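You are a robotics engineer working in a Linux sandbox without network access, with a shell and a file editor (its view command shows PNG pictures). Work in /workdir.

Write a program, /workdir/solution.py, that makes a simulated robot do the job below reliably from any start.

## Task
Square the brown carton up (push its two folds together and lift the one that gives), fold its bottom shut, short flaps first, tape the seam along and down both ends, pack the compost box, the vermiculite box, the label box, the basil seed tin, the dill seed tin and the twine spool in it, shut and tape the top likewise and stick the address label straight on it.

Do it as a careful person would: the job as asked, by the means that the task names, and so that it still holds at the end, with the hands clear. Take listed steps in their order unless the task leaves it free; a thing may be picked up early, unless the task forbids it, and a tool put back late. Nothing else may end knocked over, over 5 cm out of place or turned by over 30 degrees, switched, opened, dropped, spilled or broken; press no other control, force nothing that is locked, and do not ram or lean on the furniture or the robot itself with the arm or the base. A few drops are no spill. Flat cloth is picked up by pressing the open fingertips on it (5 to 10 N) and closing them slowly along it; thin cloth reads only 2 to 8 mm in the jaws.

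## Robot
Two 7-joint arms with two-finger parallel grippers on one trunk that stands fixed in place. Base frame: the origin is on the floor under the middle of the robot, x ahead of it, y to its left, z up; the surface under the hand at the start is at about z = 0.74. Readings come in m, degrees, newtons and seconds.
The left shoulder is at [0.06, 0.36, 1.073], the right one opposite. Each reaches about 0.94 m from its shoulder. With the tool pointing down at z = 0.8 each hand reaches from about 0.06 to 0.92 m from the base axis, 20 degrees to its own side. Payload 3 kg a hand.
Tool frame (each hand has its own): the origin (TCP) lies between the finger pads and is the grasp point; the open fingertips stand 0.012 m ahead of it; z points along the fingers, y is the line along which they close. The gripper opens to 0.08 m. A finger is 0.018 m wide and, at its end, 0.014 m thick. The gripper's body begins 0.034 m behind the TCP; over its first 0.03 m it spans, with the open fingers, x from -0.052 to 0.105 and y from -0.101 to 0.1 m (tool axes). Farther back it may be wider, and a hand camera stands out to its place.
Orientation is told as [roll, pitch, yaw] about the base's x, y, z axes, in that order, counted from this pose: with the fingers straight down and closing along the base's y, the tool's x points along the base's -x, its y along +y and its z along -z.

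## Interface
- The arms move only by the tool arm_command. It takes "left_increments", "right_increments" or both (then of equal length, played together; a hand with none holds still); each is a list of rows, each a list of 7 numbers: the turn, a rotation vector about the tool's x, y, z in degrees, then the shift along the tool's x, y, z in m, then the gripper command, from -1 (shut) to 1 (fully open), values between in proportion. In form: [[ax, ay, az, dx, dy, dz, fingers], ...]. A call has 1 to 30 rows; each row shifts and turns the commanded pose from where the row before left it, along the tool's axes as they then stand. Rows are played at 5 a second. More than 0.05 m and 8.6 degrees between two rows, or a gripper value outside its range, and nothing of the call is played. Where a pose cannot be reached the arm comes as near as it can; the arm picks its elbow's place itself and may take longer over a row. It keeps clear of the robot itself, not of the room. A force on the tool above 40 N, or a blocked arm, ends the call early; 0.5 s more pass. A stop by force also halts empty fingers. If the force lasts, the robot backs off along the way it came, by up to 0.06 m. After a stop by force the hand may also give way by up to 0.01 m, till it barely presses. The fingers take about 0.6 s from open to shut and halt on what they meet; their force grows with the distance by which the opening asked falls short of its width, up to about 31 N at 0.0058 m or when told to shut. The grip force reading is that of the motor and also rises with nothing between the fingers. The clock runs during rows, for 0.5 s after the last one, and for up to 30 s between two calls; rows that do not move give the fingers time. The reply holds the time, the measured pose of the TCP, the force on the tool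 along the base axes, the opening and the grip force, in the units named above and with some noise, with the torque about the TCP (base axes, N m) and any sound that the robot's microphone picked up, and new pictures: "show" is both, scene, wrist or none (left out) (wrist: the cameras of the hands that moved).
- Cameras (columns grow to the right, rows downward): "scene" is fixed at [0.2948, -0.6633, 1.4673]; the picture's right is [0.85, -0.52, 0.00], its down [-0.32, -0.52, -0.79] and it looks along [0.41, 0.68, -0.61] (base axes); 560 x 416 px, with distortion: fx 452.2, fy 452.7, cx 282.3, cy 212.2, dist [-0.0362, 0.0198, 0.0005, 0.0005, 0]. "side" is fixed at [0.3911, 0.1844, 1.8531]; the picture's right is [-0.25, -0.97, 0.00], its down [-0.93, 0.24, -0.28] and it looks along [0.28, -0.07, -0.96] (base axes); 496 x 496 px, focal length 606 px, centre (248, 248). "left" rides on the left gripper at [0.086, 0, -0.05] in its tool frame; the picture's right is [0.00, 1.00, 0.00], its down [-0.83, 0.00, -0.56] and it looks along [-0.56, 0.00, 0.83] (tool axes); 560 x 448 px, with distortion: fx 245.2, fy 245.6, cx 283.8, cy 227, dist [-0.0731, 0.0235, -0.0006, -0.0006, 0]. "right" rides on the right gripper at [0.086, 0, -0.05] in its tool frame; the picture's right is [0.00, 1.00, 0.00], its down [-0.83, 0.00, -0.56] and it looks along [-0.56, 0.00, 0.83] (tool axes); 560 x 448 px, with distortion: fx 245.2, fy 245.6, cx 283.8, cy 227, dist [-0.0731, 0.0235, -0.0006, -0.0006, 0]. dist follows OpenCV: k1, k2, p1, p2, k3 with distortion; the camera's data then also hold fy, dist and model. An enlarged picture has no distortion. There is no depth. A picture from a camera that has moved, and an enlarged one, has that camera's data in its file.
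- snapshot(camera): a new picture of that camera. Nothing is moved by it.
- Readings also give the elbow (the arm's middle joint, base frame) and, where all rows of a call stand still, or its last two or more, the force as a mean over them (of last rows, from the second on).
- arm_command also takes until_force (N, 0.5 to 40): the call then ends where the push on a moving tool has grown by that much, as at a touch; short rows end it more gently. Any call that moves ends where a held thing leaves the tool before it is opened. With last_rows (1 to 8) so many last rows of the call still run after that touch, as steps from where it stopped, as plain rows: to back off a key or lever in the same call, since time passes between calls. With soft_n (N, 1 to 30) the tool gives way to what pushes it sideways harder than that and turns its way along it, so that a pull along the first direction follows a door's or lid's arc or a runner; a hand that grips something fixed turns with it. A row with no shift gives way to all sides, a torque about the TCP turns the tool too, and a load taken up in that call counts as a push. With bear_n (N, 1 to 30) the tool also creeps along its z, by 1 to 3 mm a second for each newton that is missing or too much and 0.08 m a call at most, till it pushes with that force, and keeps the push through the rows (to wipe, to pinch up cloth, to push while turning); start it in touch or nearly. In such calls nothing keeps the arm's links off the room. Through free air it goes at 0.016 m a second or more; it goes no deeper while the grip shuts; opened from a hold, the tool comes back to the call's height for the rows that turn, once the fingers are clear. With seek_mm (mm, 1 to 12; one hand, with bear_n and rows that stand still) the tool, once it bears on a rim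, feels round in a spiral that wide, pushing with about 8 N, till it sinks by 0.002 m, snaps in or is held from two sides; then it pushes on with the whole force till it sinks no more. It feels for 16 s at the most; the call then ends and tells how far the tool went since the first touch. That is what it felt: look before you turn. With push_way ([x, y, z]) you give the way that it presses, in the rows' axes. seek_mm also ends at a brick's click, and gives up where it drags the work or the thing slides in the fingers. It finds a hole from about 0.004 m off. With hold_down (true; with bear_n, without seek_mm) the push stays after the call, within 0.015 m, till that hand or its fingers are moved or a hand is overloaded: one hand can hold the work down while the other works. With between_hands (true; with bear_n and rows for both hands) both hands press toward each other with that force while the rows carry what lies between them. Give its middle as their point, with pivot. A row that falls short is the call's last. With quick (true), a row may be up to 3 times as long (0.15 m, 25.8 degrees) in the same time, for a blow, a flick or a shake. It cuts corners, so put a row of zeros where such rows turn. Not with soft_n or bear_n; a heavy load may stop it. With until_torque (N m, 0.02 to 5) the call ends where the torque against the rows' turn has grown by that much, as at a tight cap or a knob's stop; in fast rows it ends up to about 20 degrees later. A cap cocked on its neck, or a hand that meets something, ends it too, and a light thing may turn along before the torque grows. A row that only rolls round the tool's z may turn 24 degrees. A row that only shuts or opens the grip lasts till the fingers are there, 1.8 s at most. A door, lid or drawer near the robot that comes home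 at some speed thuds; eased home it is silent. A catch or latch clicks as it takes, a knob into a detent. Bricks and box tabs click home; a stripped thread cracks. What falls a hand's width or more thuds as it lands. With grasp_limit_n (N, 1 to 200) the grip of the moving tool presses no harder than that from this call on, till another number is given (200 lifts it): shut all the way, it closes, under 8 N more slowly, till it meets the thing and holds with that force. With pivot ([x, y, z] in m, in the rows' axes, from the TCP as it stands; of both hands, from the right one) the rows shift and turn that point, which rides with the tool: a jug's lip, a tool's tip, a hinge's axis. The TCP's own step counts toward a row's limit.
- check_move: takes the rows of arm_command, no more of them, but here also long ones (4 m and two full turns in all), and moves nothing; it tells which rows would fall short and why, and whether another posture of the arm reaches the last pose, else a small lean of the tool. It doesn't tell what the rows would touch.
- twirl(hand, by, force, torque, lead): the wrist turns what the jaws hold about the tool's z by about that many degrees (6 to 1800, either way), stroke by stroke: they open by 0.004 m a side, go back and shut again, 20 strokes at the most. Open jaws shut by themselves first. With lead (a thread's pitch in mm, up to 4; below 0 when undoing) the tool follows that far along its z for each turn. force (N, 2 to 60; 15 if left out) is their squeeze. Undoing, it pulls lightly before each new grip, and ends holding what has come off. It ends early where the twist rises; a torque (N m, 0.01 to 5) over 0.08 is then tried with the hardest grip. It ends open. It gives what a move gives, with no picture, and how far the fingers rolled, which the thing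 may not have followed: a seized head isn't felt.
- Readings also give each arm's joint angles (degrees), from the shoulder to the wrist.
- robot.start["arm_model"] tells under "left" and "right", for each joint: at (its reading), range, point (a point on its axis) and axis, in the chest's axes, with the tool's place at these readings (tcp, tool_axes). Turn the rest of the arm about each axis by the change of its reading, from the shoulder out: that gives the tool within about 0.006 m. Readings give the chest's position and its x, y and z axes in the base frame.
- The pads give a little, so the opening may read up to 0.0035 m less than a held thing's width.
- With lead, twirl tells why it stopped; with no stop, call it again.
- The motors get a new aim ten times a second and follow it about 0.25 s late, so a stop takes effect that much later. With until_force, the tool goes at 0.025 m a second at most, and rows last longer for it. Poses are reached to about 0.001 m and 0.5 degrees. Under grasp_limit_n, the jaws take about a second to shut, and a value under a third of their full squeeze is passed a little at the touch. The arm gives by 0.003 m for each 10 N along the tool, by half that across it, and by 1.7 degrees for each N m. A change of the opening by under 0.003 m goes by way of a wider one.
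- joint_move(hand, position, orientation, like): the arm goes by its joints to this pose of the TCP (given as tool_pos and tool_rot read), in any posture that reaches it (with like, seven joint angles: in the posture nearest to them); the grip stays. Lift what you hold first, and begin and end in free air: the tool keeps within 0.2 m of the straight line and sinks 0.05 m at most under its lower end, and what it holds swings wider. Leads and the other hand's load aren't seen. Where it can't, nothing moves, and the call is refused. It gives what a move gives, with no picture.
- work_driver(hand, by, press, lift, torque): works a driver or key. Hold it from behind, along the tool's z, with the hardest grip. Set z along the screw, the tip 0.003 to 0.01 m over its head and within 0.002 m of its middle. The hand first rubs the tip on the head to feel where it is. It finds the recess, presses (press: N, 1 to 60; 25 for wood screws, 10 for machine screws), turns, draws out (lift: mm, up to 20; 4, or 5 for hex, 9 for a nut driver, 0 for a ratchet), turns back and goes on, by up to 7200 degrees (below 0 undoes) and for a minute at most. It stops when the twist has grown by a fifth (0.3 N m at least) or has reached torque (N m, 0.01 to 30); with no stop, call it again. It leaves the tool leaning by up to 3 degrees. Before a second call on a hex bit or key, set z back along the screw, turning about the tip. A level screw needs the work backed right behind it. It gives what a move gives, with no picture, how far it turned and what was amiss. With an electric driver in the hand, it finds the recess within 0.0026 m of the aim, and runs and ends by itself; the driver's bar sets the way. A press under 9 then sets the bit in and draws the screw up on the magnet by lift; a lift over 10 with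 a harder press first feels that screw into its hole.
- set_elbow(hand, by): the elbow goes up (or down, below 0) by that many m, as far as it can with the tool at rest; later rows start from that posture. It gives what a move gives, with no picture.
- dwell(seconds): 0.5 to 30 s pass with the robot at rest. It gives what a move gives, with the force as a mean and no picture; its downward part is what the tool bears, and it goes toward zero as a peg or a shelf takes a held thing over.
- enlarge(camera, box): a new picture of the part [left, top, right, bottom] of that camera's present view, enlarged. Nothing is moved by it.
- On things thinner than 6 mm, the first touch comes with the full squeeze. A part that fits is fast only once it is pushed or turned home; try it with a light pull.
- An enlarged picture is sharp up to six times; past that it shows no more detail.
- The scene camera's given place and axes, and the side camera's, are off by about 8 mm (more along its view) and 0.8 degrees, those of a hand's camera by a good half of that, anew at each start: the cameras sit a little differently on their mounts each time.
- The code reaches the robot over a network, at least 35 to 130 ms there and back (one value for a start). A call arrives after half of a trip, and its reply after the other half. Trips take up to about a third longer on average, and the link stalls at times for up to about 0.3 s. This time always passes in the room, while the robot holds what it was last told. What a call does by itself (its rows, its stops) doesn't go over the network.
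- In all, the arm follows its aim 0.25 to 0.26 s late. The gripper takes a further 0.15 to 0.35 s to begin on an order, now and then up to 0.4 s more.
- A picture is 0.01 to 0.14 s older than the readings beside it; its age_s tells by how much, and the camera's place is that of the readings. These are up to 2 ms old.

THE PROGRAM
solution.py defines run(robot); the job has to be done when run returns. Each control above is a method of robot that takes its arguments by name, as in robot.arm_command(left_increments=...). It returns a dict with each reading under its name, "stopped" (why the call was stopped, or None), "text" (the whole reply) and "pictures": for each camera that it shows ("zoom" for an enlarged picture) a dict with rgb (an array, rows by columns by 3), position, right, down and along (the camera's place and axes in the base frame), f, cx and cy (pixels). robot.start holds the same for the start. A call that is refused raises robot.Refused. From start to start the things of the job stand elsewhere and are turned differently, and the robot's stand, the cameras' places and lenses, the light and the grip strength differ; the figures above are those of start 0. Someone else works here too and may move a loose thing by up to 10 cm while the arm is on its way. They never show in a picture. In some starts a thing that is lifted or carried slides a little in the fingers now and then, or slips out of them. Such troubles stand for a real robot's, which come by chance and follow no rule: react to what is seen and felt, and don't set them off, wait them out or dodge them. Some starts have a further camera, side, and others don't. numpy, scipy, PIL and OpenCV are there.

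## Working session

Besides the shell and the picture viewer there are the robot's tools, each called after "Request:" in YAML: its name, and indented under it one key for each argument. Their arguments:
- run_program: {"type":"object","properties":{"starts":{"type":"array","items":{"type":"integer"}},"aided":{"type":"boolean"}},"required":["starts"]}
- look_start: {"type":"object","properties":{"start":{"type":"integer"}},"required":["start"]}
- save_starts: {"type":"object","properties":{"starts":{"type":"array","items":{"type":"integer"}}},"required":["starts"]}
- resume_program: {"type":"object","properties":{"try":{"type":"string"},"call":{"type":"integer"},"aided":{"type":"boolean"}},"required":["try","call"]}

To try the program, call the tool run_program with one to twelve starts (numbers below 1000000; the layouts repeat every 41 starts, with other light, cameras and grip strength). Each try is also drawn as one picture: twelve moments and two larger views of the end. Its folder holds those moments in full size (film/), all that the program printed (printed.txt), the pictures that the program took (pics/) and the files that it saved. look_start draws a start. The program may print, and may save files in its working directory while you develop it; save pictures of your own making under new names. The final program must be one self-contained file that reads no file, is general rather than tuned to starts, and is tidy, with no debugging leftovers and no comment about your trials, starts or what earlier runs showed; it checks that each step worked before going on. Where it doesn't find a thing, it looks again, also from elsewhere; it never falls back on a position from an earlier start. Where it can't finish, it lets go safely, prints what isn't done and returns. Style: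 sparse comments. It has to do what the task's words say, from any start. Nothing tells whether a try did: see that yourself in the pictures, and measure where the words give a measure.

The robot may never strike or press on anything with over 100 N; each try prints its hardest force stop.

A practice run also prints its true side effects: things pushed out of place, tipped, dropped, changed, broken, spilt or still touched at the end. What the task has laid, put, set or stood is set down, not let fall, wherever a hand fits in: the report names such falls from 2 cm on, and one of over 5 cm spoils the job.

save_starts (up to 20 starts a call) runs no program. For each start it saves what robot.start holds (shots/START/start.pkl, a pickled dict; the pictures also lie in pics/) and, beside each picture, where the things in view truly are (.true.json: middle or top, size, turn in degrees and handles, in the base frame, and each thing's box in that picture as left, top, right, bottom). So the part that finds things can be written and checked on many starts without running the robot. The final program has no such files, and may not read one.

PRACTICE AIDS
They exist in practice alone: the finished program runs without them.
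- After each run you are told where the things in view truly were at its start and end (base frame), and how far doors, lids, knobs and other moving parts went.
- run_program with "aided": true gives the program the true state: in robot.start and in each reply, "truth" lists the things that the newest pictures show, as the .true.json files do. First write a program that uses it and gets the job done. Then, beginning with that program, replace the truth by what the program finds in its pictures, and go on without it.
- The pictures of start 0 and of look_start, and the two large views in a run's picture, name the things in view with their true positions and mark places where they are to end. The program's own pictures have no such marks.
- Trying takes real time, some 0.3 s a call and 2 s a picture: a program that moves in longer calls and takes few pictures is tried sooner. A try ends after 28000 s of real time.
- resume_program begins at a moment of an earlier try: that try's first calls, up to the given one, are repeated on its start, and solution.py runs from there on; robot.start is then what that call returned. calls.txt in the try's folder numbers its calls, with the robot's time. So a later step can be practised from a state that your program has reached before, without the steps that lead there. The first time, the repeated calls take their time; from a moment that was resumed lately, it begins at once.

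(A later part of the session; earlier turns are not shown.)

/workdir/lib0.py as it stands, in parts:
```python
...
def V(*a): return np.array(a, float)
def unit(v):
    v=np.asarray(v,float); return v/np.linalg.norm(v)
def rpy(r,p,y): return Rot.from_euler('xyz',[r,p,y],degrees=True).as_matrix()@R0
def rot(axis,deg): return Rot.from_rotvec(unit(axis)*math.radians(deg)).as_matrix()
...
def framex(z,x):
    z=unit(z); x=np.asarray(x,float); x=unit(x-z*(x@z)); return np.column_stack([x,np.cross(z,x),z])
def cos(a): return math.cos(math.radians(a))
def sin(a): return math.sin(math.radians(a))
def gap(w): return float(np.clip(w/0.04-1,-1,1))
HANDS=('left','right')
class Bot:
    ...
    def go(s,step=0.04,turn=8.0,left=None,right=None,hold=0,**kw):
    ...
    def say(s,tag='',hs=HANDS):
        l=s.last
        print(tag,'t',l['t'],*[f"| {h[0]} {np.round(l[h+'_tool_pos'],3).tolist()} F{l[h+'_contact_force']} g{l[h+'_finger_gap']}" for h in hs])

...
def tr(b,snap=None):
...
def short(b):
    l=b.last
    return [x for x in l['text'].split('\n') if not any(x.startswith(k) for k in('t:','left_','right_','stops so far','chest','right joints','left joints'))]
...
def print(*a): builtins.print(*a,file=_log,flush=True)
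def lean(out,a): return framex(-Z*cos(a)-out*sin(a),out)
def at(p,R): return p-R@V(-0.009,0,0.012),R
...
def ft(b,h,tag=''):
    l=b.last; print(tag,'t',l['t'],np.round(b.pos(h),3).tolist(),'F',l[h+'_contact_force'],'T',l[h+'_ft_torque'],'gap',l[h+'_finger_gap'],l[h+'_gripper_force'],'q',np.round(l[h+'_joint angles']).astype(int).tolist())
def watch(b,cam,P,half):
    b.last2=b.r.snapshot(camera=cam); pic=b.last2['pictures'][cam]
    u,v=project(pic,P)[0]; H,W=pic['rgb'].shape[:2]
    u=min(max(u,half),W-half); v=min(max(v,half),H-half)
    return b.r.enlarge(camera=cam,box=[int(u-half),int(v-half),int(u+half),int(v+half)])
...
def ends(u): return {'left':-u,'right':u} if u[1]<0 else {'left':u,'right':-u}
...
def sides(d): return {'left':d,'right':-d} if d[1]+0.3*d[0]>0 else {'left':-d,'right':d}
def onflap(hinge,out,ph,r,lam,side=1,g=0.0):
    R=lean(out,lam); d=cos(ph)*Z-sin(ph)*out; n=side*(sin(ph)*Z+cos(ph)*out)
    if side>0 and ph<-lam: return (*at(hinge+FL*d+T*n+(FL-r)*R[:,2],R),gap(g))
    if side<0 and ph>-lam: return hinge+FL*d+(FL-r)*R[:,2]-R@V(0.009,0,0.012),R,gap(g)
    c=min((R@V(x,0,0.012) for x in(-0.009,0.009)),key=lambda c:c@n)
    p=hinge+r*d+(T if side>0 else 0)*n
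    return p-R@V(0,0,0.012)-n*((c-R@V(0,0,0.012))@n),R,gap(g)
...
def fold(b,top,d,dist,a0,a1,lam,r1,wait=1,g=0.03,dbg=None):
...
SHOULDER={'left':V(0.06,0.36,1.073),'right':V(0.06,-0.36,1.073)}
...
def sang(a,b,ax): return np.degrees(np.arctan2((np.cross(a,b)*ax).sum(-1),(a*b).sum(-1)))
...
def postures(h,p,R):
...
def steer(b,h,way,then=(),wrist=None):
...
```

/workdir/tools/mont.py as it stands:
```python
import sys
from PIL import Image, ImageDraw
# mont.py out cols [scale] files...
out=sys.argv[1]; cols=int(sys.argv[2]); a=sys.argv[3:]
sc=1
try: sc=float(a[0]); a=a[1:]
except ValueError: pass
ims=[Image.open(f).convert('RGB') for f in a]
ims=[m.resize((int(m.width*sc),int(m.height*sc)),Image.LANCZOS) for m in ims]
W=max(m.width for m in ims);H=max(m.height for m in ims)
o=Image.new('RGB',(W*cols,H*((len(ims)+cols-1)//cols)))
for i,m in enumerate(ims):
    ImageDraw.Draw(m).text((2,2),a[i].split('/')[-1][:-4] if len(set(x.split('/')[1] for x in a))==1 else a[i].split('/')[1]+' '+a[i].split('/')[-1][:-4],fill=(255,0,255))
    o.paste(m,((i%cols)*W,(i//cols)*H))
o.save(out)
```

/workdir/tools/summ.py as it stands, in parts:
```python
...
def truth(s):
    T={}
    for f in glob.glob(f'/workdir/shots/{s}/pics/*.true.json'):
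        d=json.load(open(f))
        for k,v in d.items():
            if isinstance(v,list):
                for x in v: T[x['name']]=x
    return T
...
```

View /workdir/start0/pics/000_scene.png

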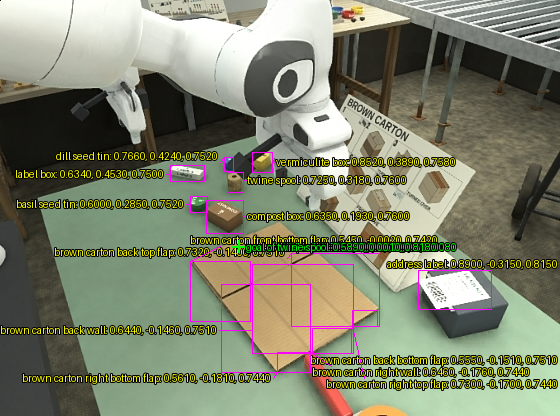

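View /workdir/start0/pics/000_side.png

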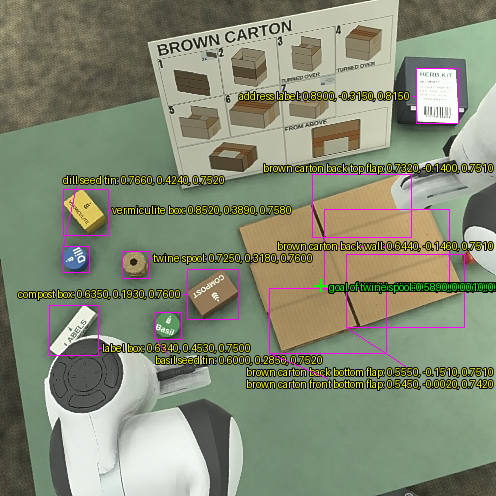

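```bash
cd /workdir; cat runs/035_start0/log.txt | tail -12; cat runs/035_start0/printed.txt | tail -30; tail -3 runs/035_start0/calls.txt; python3 -c "
from tools.summ import *
T=truth(0)
for k,v in T.items(): print(v)
"
```

```text
turn t 410.3 [0.385, 0.053, 0.911] F [-4.0, 7.3, -0.3] T [0.0, 0.14, -0.02] gap 0.0201 0.5 q [-59, 38, 86, 154, -46, 19, 13]
turn t 410.3 [0.524, -0.148, 0.906] F [5.6, -6.9, -0.9] T [0.05, -0.03, 0.12] gap 0.0199 0.2 q [-13, 31, 28, 109, 21, 81, -108]
turn t 412.1 [0.358, 0.034, 0.885] F [-5.0, 7.4, -0.7] T [-0.04, 0.1, 0.03] gap 0.0201 0.3 q [-50, -11, 93, 156, -56, 2, 43]
turn t 412.1 [0.499, -0.166, 0.882] F [4.7, -8.3, 0.0] T [-0.02, -0.03, 0.05] gap 0.0202 0.7 q [-24, 19, 36, 132, 41, 54, -148]
turn t 413.8 [0.344, 0.025, 0.829] F [-4.8, 8.7, 0.4] T [-0.01, 0.11, 0.1] gap 0.0201 0.2 q [-43, -48, 107, 152, -49, 4, 61]
turn t 413.8 [0.486, -0.173, 0.827] F [4.8, -7.4, -0.2] T [-0.08, 0.0, 0.0] gap 0.02 0.3 q [-34, 27, 42, 140, 68, 40, -196]
down t 415.4 | l [0.343, 0.024, 0.816] F[-4.4, 6.7, 1.5] g0.0201 | r [0.487, -0.173, 0.812] F[3.9, -8.1, 0.5] g0.02
   truth C[0.522, 0.004, 0.794] yaw-55.0 tilt91 btf=1.1 bw=90.2 ftf=0.6 ltf=-0.0 lw=89.8 rtf=0.0 rw=89.8
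{'name': 'brown carton inside', 'top': [0.46, -0.039, 0.749], 'size': [0.198, 0.138], 'yaw': -55.0}
in t 422.5 | l [0.502, -0.011, 0.916] F[-0.3, 0.2, 0.2] g0.0303 | r [0.42, -0.07, 0.915] F[0.0, -0.6, 1.1] g0.0298
splayed t 430.4 | l [0.56, 0.03, 0.823] F[0.8, 2.0, 5.2] g0.0302 | r [0.361, -0.11, 0.822] F[-1.1, -0.5, 4.7] g0.0298
   truth C[0.522, 0.005, 0.794] yaw-55.0 tilt90 btf=-75.5 bw=90.3 fbf=89.3 ftf=-74.2 ltf=-0.0 lw=89.7 rtf=0.0 rw=89.7
204 434.0 s snapshot
205 434.1 s snapshot
206 434.3 s enlarge
{'name': 'brown carton', 'centre': [0.634, 0.004, 0.742], 'size': [0.21, 0.101, 0.004], 'yaw': -86.0, 'tilt': 0, 'foot_top_z': [0.74, 0.743], 'box': [45, 214, 166, 266]}
{'name': 'compost box', 'centre': [0.635, 0.193, 0.76], 'size': [0.078, 0.052, 0.04], 'yaw': 109.0, 'tilt': 0, 'foot_top_z': [0.74, 0.78], 'box': [168, 226, 234, 279]}
{'name': 'brown carton inside', 'top': [0.589, 0.001, 0.818], 'size': [0.198, 0.138], 'yaw': -86.0}
{'name': 'vermiculite box', 'centre': [0.852, 0.389, 0.758], 'size': [0.07, 0.045, 0.036], 'yaw': -154.0, 'tilt': 0, 'foot_top_z': [0.74, 0.776], 'box': [302, 313, 336, 351]}
{'name': 'label box', 'centre': [0.634, 0.453, 0.75], 'size': [0.098, 0.028, 0.02], 'yaw': -50.0, 'tilt': 0, 'foot_top_z': [0.74, 0.76], 'box': [338, 223, 403, 271]}
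{'name': 'basil seed tin', 'centre': [0.6, 0.285, 0.752], 'size': [0.045, 0.045, 0.025], 'yaw': -125.0, 'tilt': 0, 'foot_top_z': [0.74, 0.765], 'box': [245, 216, 277, 249]}
{'name': 'dill seed tin', 'centre': [0.766, 0.424, 0.752], 'size': [0.045, 0.045, 0.025], 'yaw': 13.0, 'tilt': 0, 'foot_top_z': [0.74, 0.765], 'box': [328, 291, 355, 317]}
{'name': 'twine spool', 'centre': [0.725, 0.318, 0.76], 'size': [0.042, 0.042, 0.04], 'yaw': -132.0, 'tilt': 0, 'foot_top_z': [0.74, 0.78], 'box': [272, 276, 297, 309]}
{'name': 'address label', 'centre': [0.89, -0.315, 0.815], 'size': [0.076, 0.114, 0.0], 'yaw': -108.0, 'tilt': 0, 'foot_top_z': [0.814, 0.816], 'box': [-4, 366, 8, 381]}
{'name': 'brown carton back wall', 'centre': [0.644, -0.146, 0.751], 'moves': 'turns', 'axis': [-1.0, -0.06, 0.0], 'pivot': [0.65, -0.25, 0.749], 'now': 178.0, 'shut_open': [90.0, 0.0], 'box': [-3, 224, 84, 277]}
{'name': 'brown carton back bottom flap', 'centre': [0.555, -0.151, 0.751], 'handles': [[0.527, -0.187, 0.751]], 'moves': 'turns', 'axis': [0.06, -1.0, 0.0], 'pivot': [0.593, -0.149, 0.751], 'now': 0.0, 'shut_open': [90.0, 0.0], 'box': [-3, 178, 46, 228]}
{'name': 'brown carton right wall', 'centre': [0.646, -0.176, 0.744], 'moves': 'turns', 'axis': [-1.0, -0.06, 0.0], 'pivot': [0.641, -0.101, 0.743], 'now': 2.0, 'shut_open': [90.0, 0.0]}
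{'name': 'brown carton right bottom flap', 'centre': [0.561, -0.181, 0.744], 'handles': [[0.53, -0.159, 0.744]], 'moves': 'turns', 'axis': [-0.06, 1.0, -0.03], 'pivot': [0.599, -0.179, 0.744], 'now': -0.0, 'shut_open': [90.0, 0.0]}
{'name': 'brown carton back top flap', 'centre': [0.732, -0.14, 0.751], 'handles': [[0.762, -0.138, 0.751]], 'moves': 'turns', 'axis': [-0.06, 1.0, 0.0], 'pivot': [0.694, -0.142, 0.751], 'now': 0.0, 'shut_open': [90.0, 0.0], 'box': [-3, 272, 102, 306]}
{'name': 'brown carton right top flap', 'centre': [0.73, -0.17, 0.744], 'handles': [[0.76, -0.168, 0.744]], 'moves': 'turns', 'axis': [0.06, -1.0, 0.03], 'pivot': [0.692, -0.173, 0.744], 'now': -0.0, 'shut_open': [90.0, 0.0]}
{'name': 'brown carton front bottom flap', 'centre': [0.545, -0.002, 0.742], 'handles': [[0.513, 0.03, 0.742]], 'moves': 'turns', 'axis': [-0.06, 1.0, 0.0], 'pivot': [0.583, 0.001, 0.742], 'now': 0.0, 'shut_open': [90.0, 0.0], 'box': [-3, 166, 140, 222]}
```

View /workdir/runs/035_start0/pics/253_zoom.png

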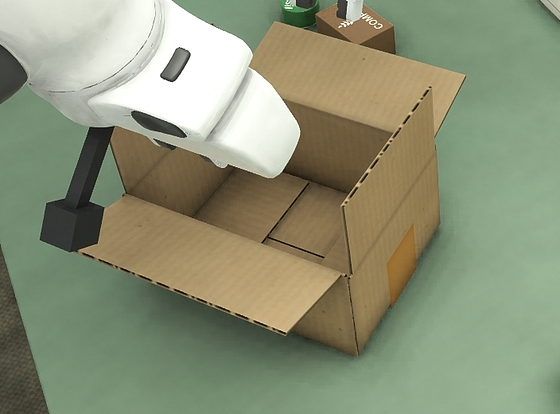

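```bash
cd /workdir; cat > exp.py <<'EOF'
def run(robot):
    b=Bot(robot); h='left'
    O=V(0.46,-0.039,0.7945); u=V(cos(-55),sin(-55),0); w=np.cross(Z,u)
    b.go(right=[(b.cmd['right'][0]+0.1*Z,None),(V(.35,-.4,1.05),rpy(0,0,0))],left=[(b.cmd['left'][0]+0.1*Z,None),(V(.55,.2,1.05),rpy(0,0,0))])
    goods=[('compost',.632,.201,101,.052,.04,-.047,-.015),('verm',.852,.389,-154,.045,.036,.04,-.02),('label',.634,.453,-50,.028,.02,-.04,.03),
           ('basil',.6,.285,None,.045,.025,-.047,-.015),('dill',.766,.424,None,.045,.025,.04,-.02),('spool',.725,.318,None,.042,.04,.045,.025)]
    for name,x,y,yaw,wd,ht,du,dw in goods:
        d=V(cos(yaw),sin(yaw),0) if yaw is not None else X
        if d@V(1,-.3,0)<0: d=-d
        R=framex(-Z,d); P=V(x,y,.74+ht+.002)
        b.go(left=[(P+.2*Z,R,gap(wd+.02)),(P+.03*Z,R)])
        b.go(left=[(P,R)],step=.015)
        b.go(left=[(P,R,-1)],hold=4); ft(b,h,name+' grip')
        b.go(left=[(P+.03*Z,R),(P*V(1,1,0)+1.02*Z,R)],hold=5); ft(b,h,'up')
        Q=O+du*u+dw*w; R=framex(-Z,-np.sign(du)*u)
        Q[2]=1.02
        steer(b,h,[(Q,R)],[(Q-.2*Z,R)])
        b.go(left=[(Q*V(1,1,0)+.84*Z,R)],step=.03,hold=3); ft(b,h,'over')
        b.go(left=[(Q*V(1,1,0)+.8*Z,R)],step=.004,until_force=4); ft(b,h,'touch')
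        watch(b,'scene',O+.05*Z,100)
        b.go(left=[(None,None,gap(wd+.008))],hold=4); ft(b,h,'open'); print(short(b))
        b.go(left=[(Q,R)],show='wrist')
        print([(t['name'],t['centre'],t['tilt']) for t in b.last['truth'] if 'centre' in t and 'moves' not in t])
    b.go(left=[(V(.4,.35,1.05),None)]); watch(b,'side',O,100)
EOF
cat lib0.py exp.py > solution.py
```

```text
(no output)
```

Request:
resume_program:
  try: "runs/035_start0"
  call: 206
  aided: true

```text
start 0: the program crashed; ended at 457 s after 10 calls; force stops 0; side effects: kit compost is still touched; picture: runs/036_start0/film.png
truly, at the start (base frame, m): brown carton middle [0.634, 0.004, 0.742], turned -86.0 degrees; compost box middle [0.635, 0.193, 0.76], turned 109.0 degrees; brown carton inside top [0.589, 0.001, 0.818], turned -86.0 degrees; vermiculite box middle [0.852, 0.389, 0.758], turned -154.0 degrees; label box middle [0.634, 0.453, 0.75], turned -50.0 degrees; basil seed tin middle [0.6, 0.285, 0.752], turned -125.0 degrees; dill seed tin middle [0.766, 0.424, 0.752], turned 13.0 degrees; twine spool middle [0.725, 0.318, 0.76], turned -132.0 degrees; address label middle [0.89, -0.315, 0.815], turned -108.0 degrees; brown carton back wall middle [0.644, -0.146, 0.751], turned to 178.0 degrees (shut 90.0, open 0.0); brown carton back bottom flap middle [0.555, -0.151, 0.751], turned to 0.0 degrees (shut 90.0, open 0.0); brown carton right wall middle [0.646, -0.176, 0.744], turned to 2.0 degrees (shut 90.0, open 0.0); brown carton right bottom flap middle [0.561, -0.181, 0.744], turned to -0.0 degrees (shut 90.0, open 0.0); brown carton back top flap middle [0.732, -0.14, 0.751], turned to 0.0 degrees (shut 90.0, open 0.0); brown carton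 right top flap middle [0.73, -0.17, 0.744], turned to -0.0 degrees (shut 90.0, open 0.0); brown carton front bottom flap middle [0.545, -0.002, 0.742], turned to 0.0 degrees (shut 90.0, open 0.0)
truly, at the end (base frame, m): brown carton middle [0.522, 0.005, 0.794], turned -55.0 degrees; compost box middle [0.464, 0.033, 0.998], turned 120.0 degrees; brown carton inside top [0.46, -0.039, 0.749], turned -55.0 degrees; vermiculite box middle [0.852, 0.389, 0.758], turned -154.0 degrees; label box middle [0.634, 0.453, 0.75], turned -50.0 degrees; basil seed tin middle [0.6, 0.285, 0.752], turned -125.0 degrees; dill seed tin middle [0.766, 0.424, 0.752], turned 13.0 degrees; twine spool middle [0.725, 0.318, 0.76], turned -132.0 degrees; address label middle [0.89, -0.315, 0.815], turned -108.0 degrees; brown carton left top flap middle [0.398, 0.048, 0.878], turned to -0.0 degrees (shut 90.0, open 0.0); brown carton front top flap middle [0.552, 0.026, 0.855], turned to -74.2 degrees (shut 90.0, open 0.0); brown carton right top flap middle [0.521, -0.127, 0.878], turned to 0.0 degrees (shut 90.0, open 0.0); brown carton left wall middle [0.398, 0.048, 0.793], turned to 89.7 degrees (shut 90.0, open 0.0); brown carton back top flap middle [0.367, -0.106, 0.853], turned to -75.5 degrees (shut 90.0, open 0.0); brown carton back wall middle [0.397, -0.084, 0.793], turned to 90.3 degrees (shut 90.0, open 0.0); brown carton left bottom flap middle [0.42, 0.017, 0.746], turned to 89.7 degrees (shut 90.0, open 0.0)
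truly, parts that move: brown carton back wall turns from 90 (shut) to 0 (open) degrees: 178 at the start, 90.2 to 178 on the way, 90.3 at the end; brown carton back bottom flap turns from 90 (shut) to 0 (open) degrees: 0 at the start, 0 to 89.4 on the way, 89.3 at the end; brown carton right wall turns from 90 (shut) to 0 (open) degrees: 2 at the start, 2 to 89.8 on the way, 89.7 at the end; brown carton right bottom flap turns from 90 (shut) to 0 (open) degrees: -0 at the start, -0 to 89.7 on the way, 89.7 at the end; brown carton back top flap turns from 90 (shut) to 0 (open) degrees: 0 at the start, -136 to 1.1 on the way, -75.5 at the end; brown carton right top flap turns from 90 (shut) to 0 (open) degrees: -0 at the start, -0 to -0 on the way, 0 at the end; brown carton front bottom flap turns from 90 (shut) to 0 (open) degrees: 0 at the start, 0 to 89.3 on the way, 89.3 at the end; brown carton left bottom flap turns from 90 (shut) to 0 (open) degrees: 89.7 at the start, 89.7 to 89.7 on the way, 89.7 at the end
Traceback (most recent call last):
  File "solution.py", line 321, in run
    steer(b,h,[(Q,R)],[(Q-.2*Z,R)])
    ~~~~~^^^^^^^^^^^^^^^^^^^^^^^^^^
  File "solution.py", line 278, in steer
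    b.last=b.r.joint_move(hand=h,position=P[k][0].tolist(),orientation=euler(P[k][1]),like=Q[k].tolist()); at=Q[k]
           ~~~~~~~~~~~~~~^^^^^^^^^^^^^^^^^^^^^^^^^^^^^^^^^^^^^^^^^^^^^^^^^^^^^^^^^^^^^^^^^^^^^^^^^^^^^^^^
Refused: it found no way there; nothing moved
```

```bash
cd /workdir; d=$(ls -d runs/*|tail -1); cat $d/log.txt; tail -12 $d/calls.txt
```

```text
compost grip t 446.9 [0.633, 0.201, 0.782] F [0.1, 0.3, 3.2] T [-0.02, 0.09, 0.01] gap 0.0505 30.5 q [27, 36, -11, 116, 13, 30, 108]
up t 449.9 [0.634, 0.202, 1.02] F [-0.4, -0.1, -0.9] T [0.0, 0.01, -0.03] gap 0.0505 30.8 q [31, 11, -16, 112, 4, 57, 114]
204 434.0 s snapshot
205 434.1 s snapshot
206 434.3 s enlarge
207 439.4 s arm_command
208 443.7 s arm_command
209 444.9 s arm_command
210 446.9 s arm_command
211 449.9 s arm_command
212 451.7 s joint_move
213 453.5 s joint_move
214 455.4 s joint_move
215 456.6 s joint_move
```

View /workdir/runs/036_start0/film.png

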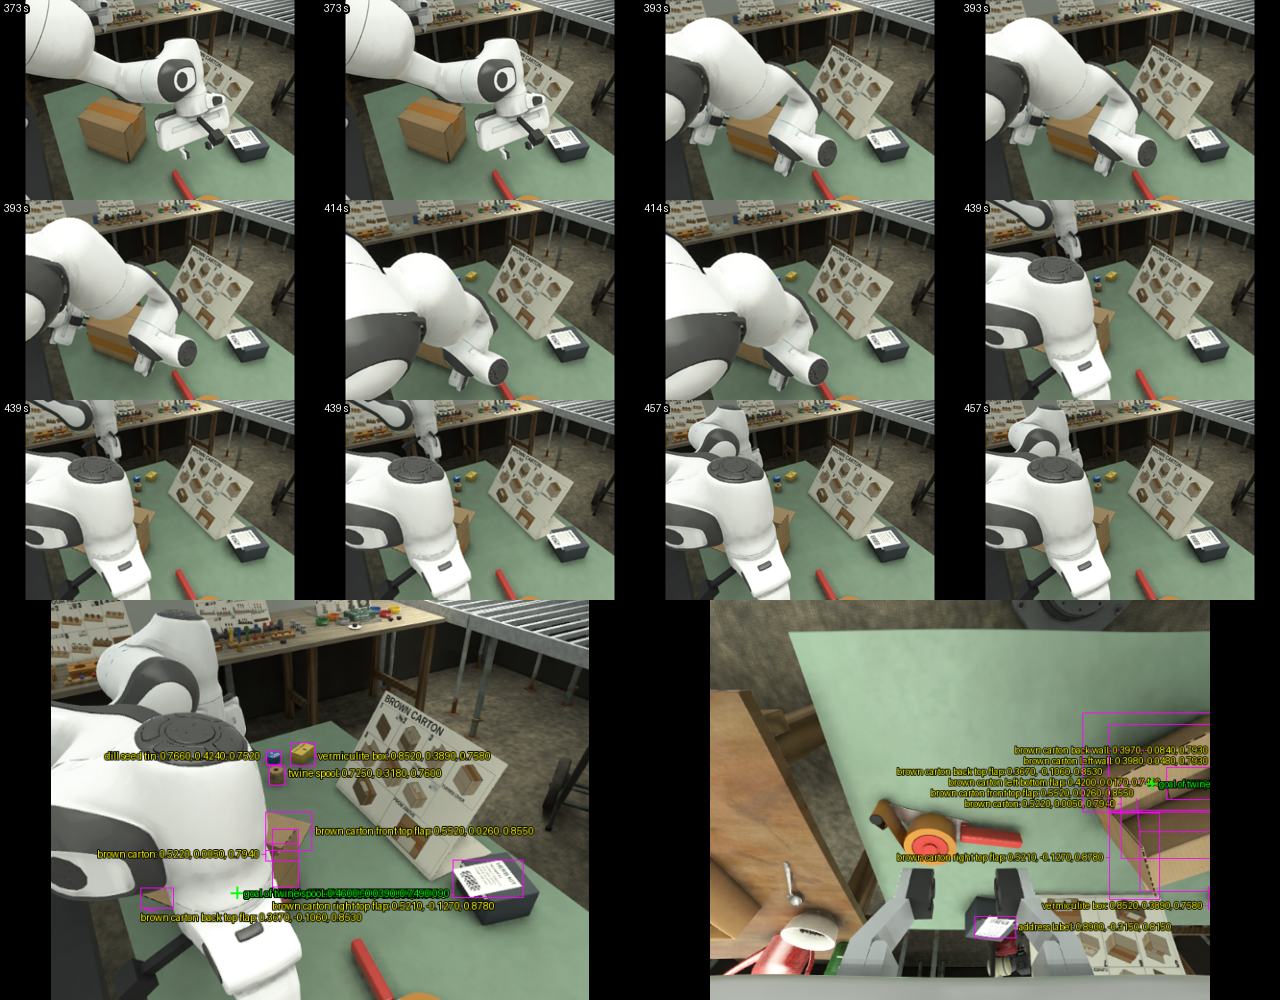

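```bash
cd /workdir; cat >> lib0.py <<'EOF'
def natural(h,p,R):
    q,m=postures(h,p,R)
    if not len(q): return None,-1
    i=np.argmin((20/(m+2))**2+(q[:,2]/60)**2+(q[:,4]/60)**2); return q[i],m[i]
def sweep(h,a,q0,p,R,q1=None):
    if q1 is None: q1=natural(h,p,R)[0]
    p0,Ra=a; ax=np.cross(Ra[:,2],R[:,2]); sw=math.atan2(np.linalg.norm(ax),Ra[:,2]@R[:,2]); ax=ax/(np.linalg.norm(ax)+1e-12)
    Rs=Rot.from_rotvec(ax*sw).as_matrix()@Ra; tw=sang(Rs[:,0],R[:,0],R[:,2])
    want=(q1[6]-q0[6])*(1 if h=='right' else -1); tw+=360*round((want-tw)/360)
    n=max(1,math.ceil(max(np.linalg.norm(p-p0)/0.045,math.hypot(tw,math.degrees(sw))/7.9)))
    return [(p0+(p-p0)*t,Rot.from_rotvec(ax*sw*t).as_matrix()@Ra@rot(Z,tw*t)) for t in np.linspace(0,1,n+1)[1:]]
def fly(b,h,p,R,g=None,**kw):
    w=sweep(h,b.cmd[h],b.last[h+'_joint angles'],p,R); w[0]=(*w[0],g)
    b.go(**{h:w},step=0.046,turn=8.1,**kw)
EOF
python3 - <<'EOF'
s=open('/workdir/exp.py').read()
s=s.replace("V(.35,-.4,1.05)","V(.65,-.45,1.05)")
s=s.replace("""        if d@V(1,-.3,0)<0: d=-d
        R=framex(-Z,d); P=V(x,y,.74+ht+.002)
        b.go(left=[(P+.2*Z,R,gap(wd+.02)),(P+.03*Z,R)])
""","""        P=V(x,y,.74+ht+.002); R=max((framex(-Z,k*d) for k in (1,-1)),key=lambda R:natural(h,P,R)[1]-abs(natural(h,P,R)[0][6]+45)*.1)
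        fly(b,h,P*V(1,1,0)+1.02*Z,R,gap(wd+.02)); b.go(left=[(P+.03*Z,R)])
""").replace("steer(b,h,[(Q,R)],[(Q-.2*Z,R)])","fly(b,h,Q,R)")
open('/workdir/exp.py','w').write(s)
EOF
cat lib0.py exp.py > solution.py
```

```text
(no output)
```

Request:
resume_program:
  try: "runs/035_start0"
  call: 206
  aided: true

```text
start 0: the program crashed; ended at 464 s after 13 calls; force stops 0; side effects: compost box was let fall 2 cm into its place; picture: runs/037_start0/film.png
truly, at the start (base frame, m): brown carton middle [0.634, 0.004, 0.742], turned -86.0 degrees; compost box middle [0.635, 0.193, 0.76], turned 109.0 degrees; brown carton inside top [0.589, 0.001, 0.818], turned -86.0 degrees; vermiculite box middle [0.852, 0.389, 0.758], turned -154.0 degrees; label box middle [0.634, 0.453, 0.75], turned -50.0 degrees; basil seed tin middle [0.6, 0.285, 0.752], turned -125.0 degrees; dill seed tin middle [0.766, 0.424, 0.752], turned 13.0 degrees; twine spool middle [0.725, 0.318, 0.76], turned -132.0 degrees; address label middle [0.89, -0.315, 0.815], turned -108.0 degrees; brown carton back wall middle [0.644, -0.146, 0.751], turned to 178.0 degrees (shut 90.0, open 0.0); brown carton back bottom flap middle [0.555, -0.151, 0.751], turned to 0.0 degrees (shut 90.0, open 0.0); brown carton right wall middle [0.646, -0.176, 0.744], turned to 2.0 degrees (shut 90.0, open 0.0); brown carton right bottom flap middle [0.561, -0.181, 0.744], turned to -0.0 degrees (shut 90.0, open 0.0); brown carton back top flap middle [0.732, -0.14, 0.751], turned to 0.0 degrees (shut 90.0, open 0.0); brown carton right top flap middle [0.73, -0.17, 0.744], turned to -0.0 degrees (shut 90.0, open 0.0); brown carton front bottom flap middle [0.545, -0.002, 0.742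], turned to 0.0 degrees (shut 90.0, open 0.0)
truly, at the end (base frame, m): brown carton middle [0.522, 0.005, 0.794], turned -55.0 degrees; compost box middle [0.42, -0.01, 0.768], turned -55.0 degrees; brown carton inside top [0.46, -0.039, 0.749], turned -55.0 degrees; vermiculite box middle [0.852, 0.389, 0.758], turned -154.0 degrees; label box middle [0.634, 0.453, 0.75], turned -50.0 degrees; basil seed tin middle [0.6, 0.285, 0.752], turned -125.0 degrees; dill seed tin middle [0.766, 0.424, 0.752], turned 13.0 degrees; twine spool middle [0.725, 0.318, 0.76], turned -132.0 degrees; address label middle [0.89, -0.315, 0.815], turned -108.0 degrees; brown carton left top flap middle [0.397, 0.047, 0.878], turned to -0.0 degrees (shut 90.0, open 0.0); brown carton back top flap middle [0.366, -0.106, 0.852], turned to -75.5 degrees (shut 90.0, open 0.0); brown carton right top flap middle [0.52, -0.127, 0.878], turned to 0.0 degrees (shut 90.0, open 0.0); brown carton front top flap middle [0.551, 0.026, 0.856], turned to -74.1 degrees (shut 90.0, open 0.0); brown carton left wall middle [0.398, 0.047, 0.793], turned to 89.7 degrees (shut 90.0, open 0.0); brown carton back wall middle [0.397, -0.084, 0.792], turned to 90.3 degrees (shut 90.0, open 0.0); brown carton right wall middle [0.521, -0.127, 0.793], turned to 89.7 degrees (shut 90.0, open 0.0)
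truly, parts that move: brown carton back wall turns from 90 (shut) to 0 (open) degrees: 178 at the start, 90.3 to 178 on the way, 90.3 at the end; brown carton back bottom flap turns from 90 (shut) to 0 (open) degrees: 0 at the start, 0 to 89.3 on the way, 89.3 at the end; brown carton right wall turns from 90 (shut) to 0 (open) degrees: 2 at the start, 2 to 89.7 on the way, 89.7 at the end; brown carton right bottom flap turns from 90 (shut) to 0 (open) degrees: -0 at the start, -0 to 89.7 on the way, 89.7 at the end; brown carton back top flap turns from 90 (shut) to 0 (open) degrees: 0 at the start, -80.7 to 0 on the way, -75.5 at the end; brown carton right top flap turns from 90 (shut) to 0 (open) degrees: -0 at the start, -0 to -0 on the way, 0 at the end; brown carton front bottom flap turns from 90 (shut) to 0 (open) degrees: 0 at the start, 0 to 89.3 on the way, 89.3 at the end; brown carton front top flap turns from 90 (shut) to 0 (open) degrees: -74.2 at the start, -74.2 to -74.1 on the way, -74.1 at the end
Traceback (most recent call last):
  File "solution.py", line 328, in run
    fly(b,h,P*V(1,1,0)+1.02*Z,R,gap(wd+.02)); b.go(left=[(P+.03*Z,R)])
    ~~~^^^^^^^^^^^^^^^^^^^^^^^^^^^^^^^^^^^^^
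  File "solution.py", line 317, in fly
    w=sweep(h,b.cmd[h],b.last[h+'_joint angles'],p,R); w[0]=(*w[0],g)
  File "solution.py", line 313, in sweep
    want=(q1[6]-q0[6])*(1 if h=='right' else -1); tw+=360*round((want-tw)/360)
          ~~^^^
TypeError: 'NoneType' object is not subscriptable
```

```bash
cd /workdir; d=$(ls -d runs/*|tail -1); cat $d/log.txt; ls $d/pics; python3 tools/mont.py tmp/a.png 2 $d/pics/*zoom.png $d/pics/*left.png
```

```text
compost grip t 447.2 [0.632, 0.201, 0.782] F [-0.3, 0.8, 0.0] T [-0.01, 0.01, -0.02] gap 0.0503 30.8 q [22, 35, -6, 116, 7, 30, -68]
up t 450.3 [0.633, 0.201, 1.02] F [-0.3, 0.1, -1.4] T [0.04, 0.01, 0.0] gap 0.0503 30.6 q [24, 11, -9, 112, 2, 57, -65]
over t 457.3 [0.421, -0.008, 0.841] F [-0.1, -0.5, 0.2] T [0.0, -0.01, 0.0] gap 0.0503 30.7 q [39, 18, 6, 134, -4, 28, -187]
touch t 459.7 [0.421, -0.01, 0.814] F [-0.1, 0.0, 0.5] T [-0.05, 0.06, -0.02] gap 0.0503 30.7 q [38, 22, 6, 133, -5, 25, -186]
open t 462.1 [0.421, -0.01, 0.814] F [0.3, 0.6, 0.9] T [-0.04, 0.09, 0.01] gap 0.0595 0.0 q [38, 22, 6, 133, -5, 25, -186]
[]
[('brown carton', [0.522, 0.005, 0.794], 91), ('compost box', [0.42, -0.01, 0.768], 1), ('vermiculite box', [0.852, 0.389, 0.758], 0), ('label box', [0.634, 0.453, 0.75], 0), ('basil seed tin', [0.6, 0.285, 0.752], 0), ('dill seed tin', [0.766, 0.424, 0.752], 0), ('twine spool', [0.725, 0.318, 0.76], 0), ('address label', [0.89, -0.315, 0.815], 0)]
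255_zoom.json
255_zoom.png
266_scene.json
266_scene.png
267_zoom.json
267_zoom.png
269_left.json
269_left.png
```

View /workdir/tmp/a.png

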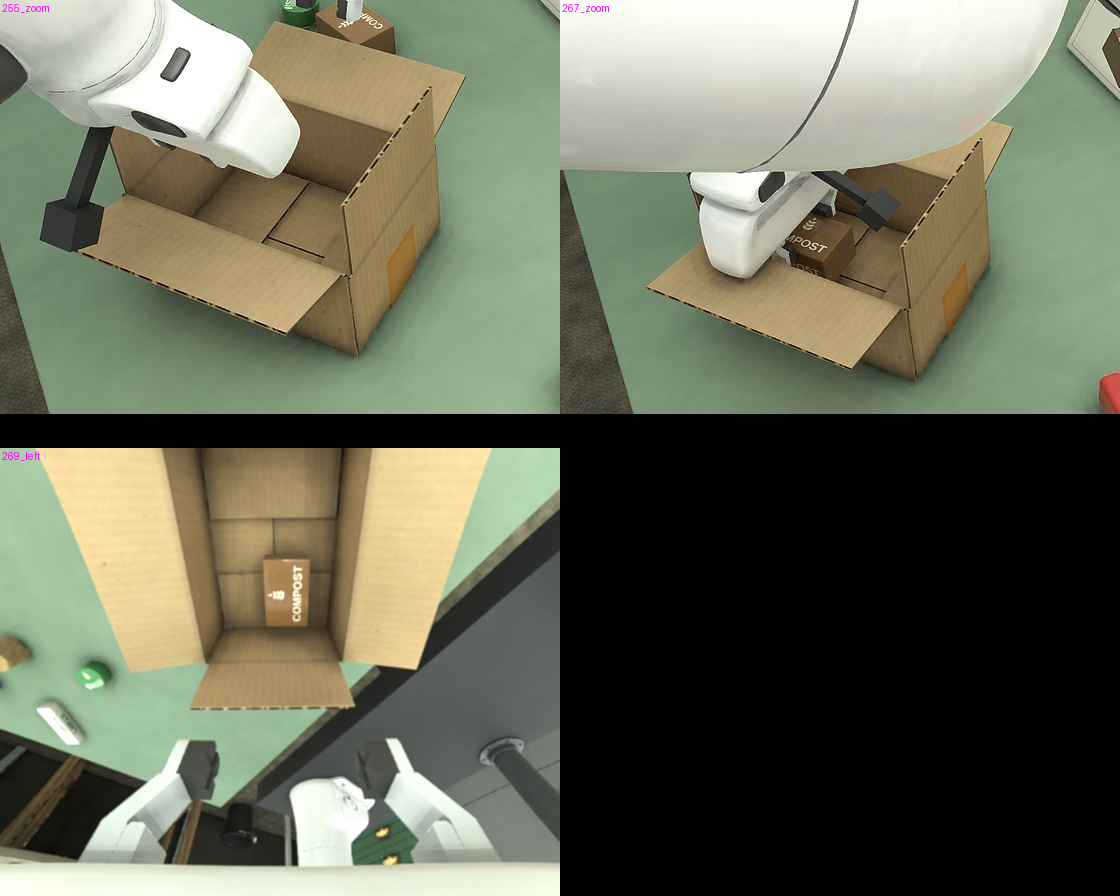

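```bash
cd /workdir; cat > exp.py <<'EOF'
def run(robot):
    b=Bot(robot); h='left'
    O=V(0.46,-0.039,0.7945); u=V(cos(-55),sin(-55),0); w=np.cross(Z,u)
    b.go(right=[(b.cmd['right'][0]+0.1*Z,None),(V(.6,-.62,1.0),rpy(0,0,0))],left=[(b.cmd['left'][0]+0.1*Z,None),(V(.55,.2,1.05),rpy(0,0,0))])
    goods=[('compost',.632,.201,101,.052,.04,-.051,-.018,.022,25,.8),('verm',.852,.389,-154,.045,.036,.051,-.023,.02,32,.8),('label',.634,.453,-50,.028,.02,-.051,.031,.038,31,.8),
           ('basil',.6,.285,None,.045,.025,-.035,-.018,0,0,.8),('dill',.766,.424,None,.045,.025,.035,-.022,0,0,.8),('spool',.725,.318,None,.042,.04,.05,.025,0,0,.8)]
    for name,x,y,yaw,wd,ht,du,dw,a,lam,zz in goods:
        d=V(cos(yaw),sin(yaw),0) if yaw is not None else X
        def pose(d):
            R=framex(-Z*cos(lam)+d*sin(lam),d); return V(x,y,.74+ht-(.009 if lam else .0065))-a*d-.012*R[:,2],R
        P,R=max((pose(k*d) for k in (1,-1)),key=lambda c:natural(h,c[0]+.06*Z,c[1])[1])
        r=P-SHOULDER[h]; r[2]=0; via=SHOULDER[h]+unit(r)*min(.62,np.linalg.norm(r)); via[2]=1.0
        fly(b,h,via,R,gap(wd+.02)); b.go(left=[(P+.06*Z,R),(P+.03*Z,R)])
        b.go(left=[(P,R)],step=.015)
        b.go(left=[(P,R,-1)],hold=4); ft(b,h,name+' grip')
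        b.go(left=[(P+.06*Z,R),(via,R)],hold=5); ft(b,h,'up')
        Q=O+du*u+dw*w; R=framex(-Z,-np.sign(du)*u)
        Q[2]=1.02
        fly(b,h,Q,R)
        b.go(left=[(Q*V(1,1,0)+.835*Z,R)],step=.03,hold=3); ft(b,h,'over')
        b.go(left=[(Q*V(1,1,0)+.8*Z,R)],step=.004,until_force=4); ft(b,h,'touch')
        b.go(left=[(None,None,gap(wd+.006))],hold=4); ft(b,h,'open'); print(short(b))
        b.go(left=[(Q,R)],show='wrist')
        print([(t['name'],np.round([(V(*t['centre'])-O)@u,(V(*t['centre'])-O)@w,t['centre'][2]],3).tolist(),t['tilt']) for t in b.last['truth'] if 'centre' in t and 'moves' not in t and np.linalg.norm(V(*t['centre'])-O)<.12])
    b.go(left=[(V(.4,.35,1.05),None)]); watch(b,'side',O,100)
    for k,o in ends(u).items(): fly(b,k,O+.2*o+.22*Z,lean(o,0))
    fold(b,O+.047*Z,u,.105,-8,106,18,.045); tr(b,'side')
    S=sides(w); top=O+.051*Z
    A,B='left','right'
    RA=lean(S[A],25); HA=top+.045*S[A]
    b.go(right=[(b.cmd[B][0]+.05*Z+.05*u,None)])
    fly(b,A,at(HA+.12*Z,RA)[0],RA,1.0)
    b.go(left=[at(HA+.06*Z,RA)]); b.go(left=[at(HA+.006*Z,RA)],step=.01,hold=2); b.say('hold'); tr(b,'side')
    P=lambda h,ph: onflap(top+.075*S[h],S[h],ph,np.interp(ph,[-40,0,80],[0.056,0.052,.04]),np.interp(ph,[0,60],[0,35]),1,.03)
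    def one(h,to):
        p,R,g=P(h,-82)
        fly(b,h,p*V(1,1,0)+(top[2]+.13)*Z+.02*S[h],R,g); b.go(**{h:[(p+.015*S[h],R)]}); b.say('beside')
        seq=list(range(-82,to,6))+[to]
        for k in range(0,len(seq),8):
            b.go(**{h:[P(h,ph) for ph in seq[k:k+8]]},hold=2); b.say(f'ph{seq[k:k+8][-1]}')
        tr(b,'side')
    one(B,92); watch(b,'scene',top,100)
    b.go(left=[at(HA+.06*Z+.02*S[A],RA),at(HA+.1*Z+.08*S[A],RA)]); b.say('A off')
    one(A,92); watch(b,'scene',top,100)
    b.go(**{h:[P(h,ph) for ph in range(90,40,-8)]+[(P(h,42)[0]+.08*Z+.06*S[h],None)] for h in HANDS}); tr(b,'side'); watch(b,'scene',top,100)
EOF
cat lib0.py exp.py > solution.py; python3 - <<'EOF'
import sys; sys.path.insert(0,'/workdir')
from lib0 import *
from builtins import print
h='left'
for x,y,yaw,lam in((.852,.389,-154,32),(.634,.453,-50,31),(.766,.424,0,0),(.632,.201,101,25)):
  for k in (1,-1):
    d=k*V(cos(yaw),sin(yaw),0); R=framex(-Z*cos(lam)+d*sin(lam),d); print(natural(h,V(x,y,.84),R))
O=V(0.46,-0.039,0.7945); u=V(cos(-55),sin(-55),0); w=np.cross(Z,u)
for k,o in ends(u).items(): print(natural(k,O+.2*o+.22*Z,lean(o,0)))
for k,o in sides(w).items(): print(natural(k,O+.17*o+.18*Z,lean(o,0)),natural(k,O+.05*o+.07*Z,lean(o,35)))
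EOF
```

```text
(None, -1)
(array([  13.06843819,   52.71989303,  -18.09058476,   86.72224521,
         -7.19170921,   14.12697423, -142.        ]), np.float64(46.28010697212755))
(array([-45.48989477,  29.34529533,  34.13617608, 126.72064376,
        39.33030337,  19.61077639,  77.        ]), np.float64(42.0))
(array([  7.46415053,  35.08059169, -11.17833587, 104.19783921,
       -20.23022875,  62.34517508, -40.        ]), np.float64(63.91940831104615))
(array([ -16.40939375,   45.30403179,   13.80272395,   87.28009743,
        -12.9877402 ,   48.99173104, -178.        ]), np.float64(31.0))
(array([-7.031754  , 44.31862037,  2.26171496, 87.52399843, -2.11960193,
       48.19918666, -4.        ]), np.float64(52.52399842631702))
(array([ 31.34008723,  33.81854408, -11.59989387, 106.26227702,
       -17.83082038,  55.42531216, -46.        ]), np.float64(65.1814559168883))
(array([ -4.1731227 ,  27.53575086,  17.73762618, 122.37907899,
        36.11837322,  26.0058284 ,  80.        ]), np.float64(39.0))
(array([ 38.41973128, -27.43690217,   1.09366401, 155.20038237,
         0.63744134,  52.23396802, -16.        ]), np.float64(28.199426445774762))
(array([  45.27445196,    2.27618001,  -28.47963088,  124.86893761,
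          1.35636826,   53.13779783, -109.        ]), np.float64(73.69659358542916))
(array([  26.28781392,   17.70406602,    3.13304572,  109.690652  ,
         -1.19823715,   52.63613906, -115.        ]), np.float64(74.69065200374033)) (array([  19.46204263,   30.03937254,   13.2766798 ,  110.32045313,
         29.84182736,   58.96342473, -133.        ]), np.float64(68.9606274629314))
(array([ 39.49036026, -28.31489943,   1.21788605, 162.55401496,
         0.80630546,  45.75831533,   5.        ]), np.float64(17.168977564652124)) (array([127.16022156,  40.5883634 , -72.47460542, 146.8293142 ,
       126.8322386 ,  23.56311332, -88.        ]), np.float64(36.83977844240145))
```

Request:
resume_program:
  try: "runs/035_start0"
  call: 206
  aided: true

```text
start 0: the program ran to its end; ended at 662 s after 101 calls; force stops 0; side effects: twine spool was let fall 2 cm into its place; picture: runs/038_start0/film.png
truly, at the start (base frame, m): brown carton middle [0.634, 0.004, 0.742], turned -86.0 degrees; compost box middle [0.635, 0.193, 0.76], turned 109.0 degrees; brown carton inside top [0.589, 0.001, 0.818], turned -86.0 degrees; vermiculite box middle [0.852, 0.389, 0.758], turned -154.0 degrees; label box middle [0.634, 0.453, 0.75], turned -50.0 degrees; basil seed tin middle [0.6, 0.285, 0.752], turned -125.0 degrees; dill seed tin middle [0.766, 0.424, 0.752], turned 13.0 degrees; twine spool middle [0.725, 0.318, 0.76], turned -132.0 degrees; address label middle [0.89, -0.315, 0.815], turned -108.0 degrees; brown carton back wall middle [0.644, -0.146, 0.751], turned to 178.0 degrees (shut 90.0, open 0.0); brown carton back bottom flap middle [0.555, -0.151, 0.751], turned to 0.0 degrees (shut 90.0, open 0.0); brown carton right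 wall middle [0.646, -0.176, 0.744], turned to 2.0 degrees (shut 90.0, open 0.0); brown carton right bottom flap middle [0.561, -0.181, 0.744], turned to -0.0 degrees (shut 90.0, open 0.0); brown carton back top flap middle [0.732, -0.14, 0.751], turned to 0.0 degrees (shut 90.0, open 0.0); brown carton right top flap middle [0.73, -0.17, 0.744], turned to -0.0 degrees (shut 90.0, open 0.0); brown carton front bottom flap middle [0.545, -0.002, 0.742], turned to 0.0 degrees (shut 90.0, open 0.0)
truly, at the end (base frame, m): brown carton middle [0.522, 0.009, 0.794], turned -55.0 degrees; compost box middle [0.419, -0.009, 0.768], turned -55.0 degrees; brown carton inside top [0.46, -0.035, 0.749], turned -55.0 degrees; vermiculite box middle [0.471, -0.092, 0.766], turned -55.0 degrees; label box middle [0.472, 0.003, 0.758], turned 127.0 degrees; basil seed tin middle [0.423, -0.018, 0.8], turned 0.0 degrees; dill seed tin middle [0.459, -0.079, 0.796], turned -43.0 degrees; twine spool middle [0.507, -0.063, 0.768], turned 174.0 degrees; address label middle [0.89, -0.315, 0.815], turned -108.0 degrees; brown carton front top flap middle [0.509, 0.0, 0.88], turned to 23.0 degrees (shut 90.0, open 0.0); brown carton back top flap middle [0.409, -0.071, 0.877], turned to 26.2 degrees (shut 90.0, open 0.0); brown carton right top flap middle [0.498, -0.092, 0.844], turned to 84.1 degrees (shut 90.0, open 0.0); brown carton back wall middle [0.396, -0.08, 0.792], turned to 90.3 degrees (shut 90.0, open 0.0); brown carton left top flap middle [0.419, 0.021, 0.844], turned to 83.3 degrees (shut 90.0, open 0.0); brown carton right wall middle [0.52, -0.123, 0.793], turned to 89.7 degrees (shut 90.0, open 0.0); brown carton left wall middle [0.398, 0.052, 0.793], turned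 to 89.7 degrees (shut 90.0, open 0.0)
truly, parts that move: brown carton back wall turns from 90 (shut) to 0 (open) degrees: 178 at the start, 90.3 to 178 on the way, 90.3 at the end; brown carton back bottom flap turns from 90 (shut) to 0 (open) degrees: 0 at the start, 0 to 89.3 on the way, 89.3 at the end; brown carton right wall turns from 90 (shut) to 0 (open) degrees: 2 at the start, 2 to 89.7 on the way, 89.7 at the end; brown carton right bottom flap turns from 90 (shut) to 0 (open) degrees: -0 at the start, -0 to 89.7 on the way, 89.6 at the end; brown carton back top flap turns from 90 (shut) to 0 (open) degrees: 0 at the start, -88.6 to 87.1 on the way, 26.2 at the end; brown carton right top flap turns from 90 (shut) to 0 (open) degrees: -0 at the start, -0 to 101.2 on the way, 84.1 at the end; brown carton front bottom flap turns from 90 (shut) to 0 (open) degrees: 0 at the start, 0 to 89.3 on the way, 89.3 at the end; brown carton front top flap turns from 90 (shut) to 0 (open) degrees: -74.2 at the start, -87.9 to 85.8 on the way, 23 at the end
```

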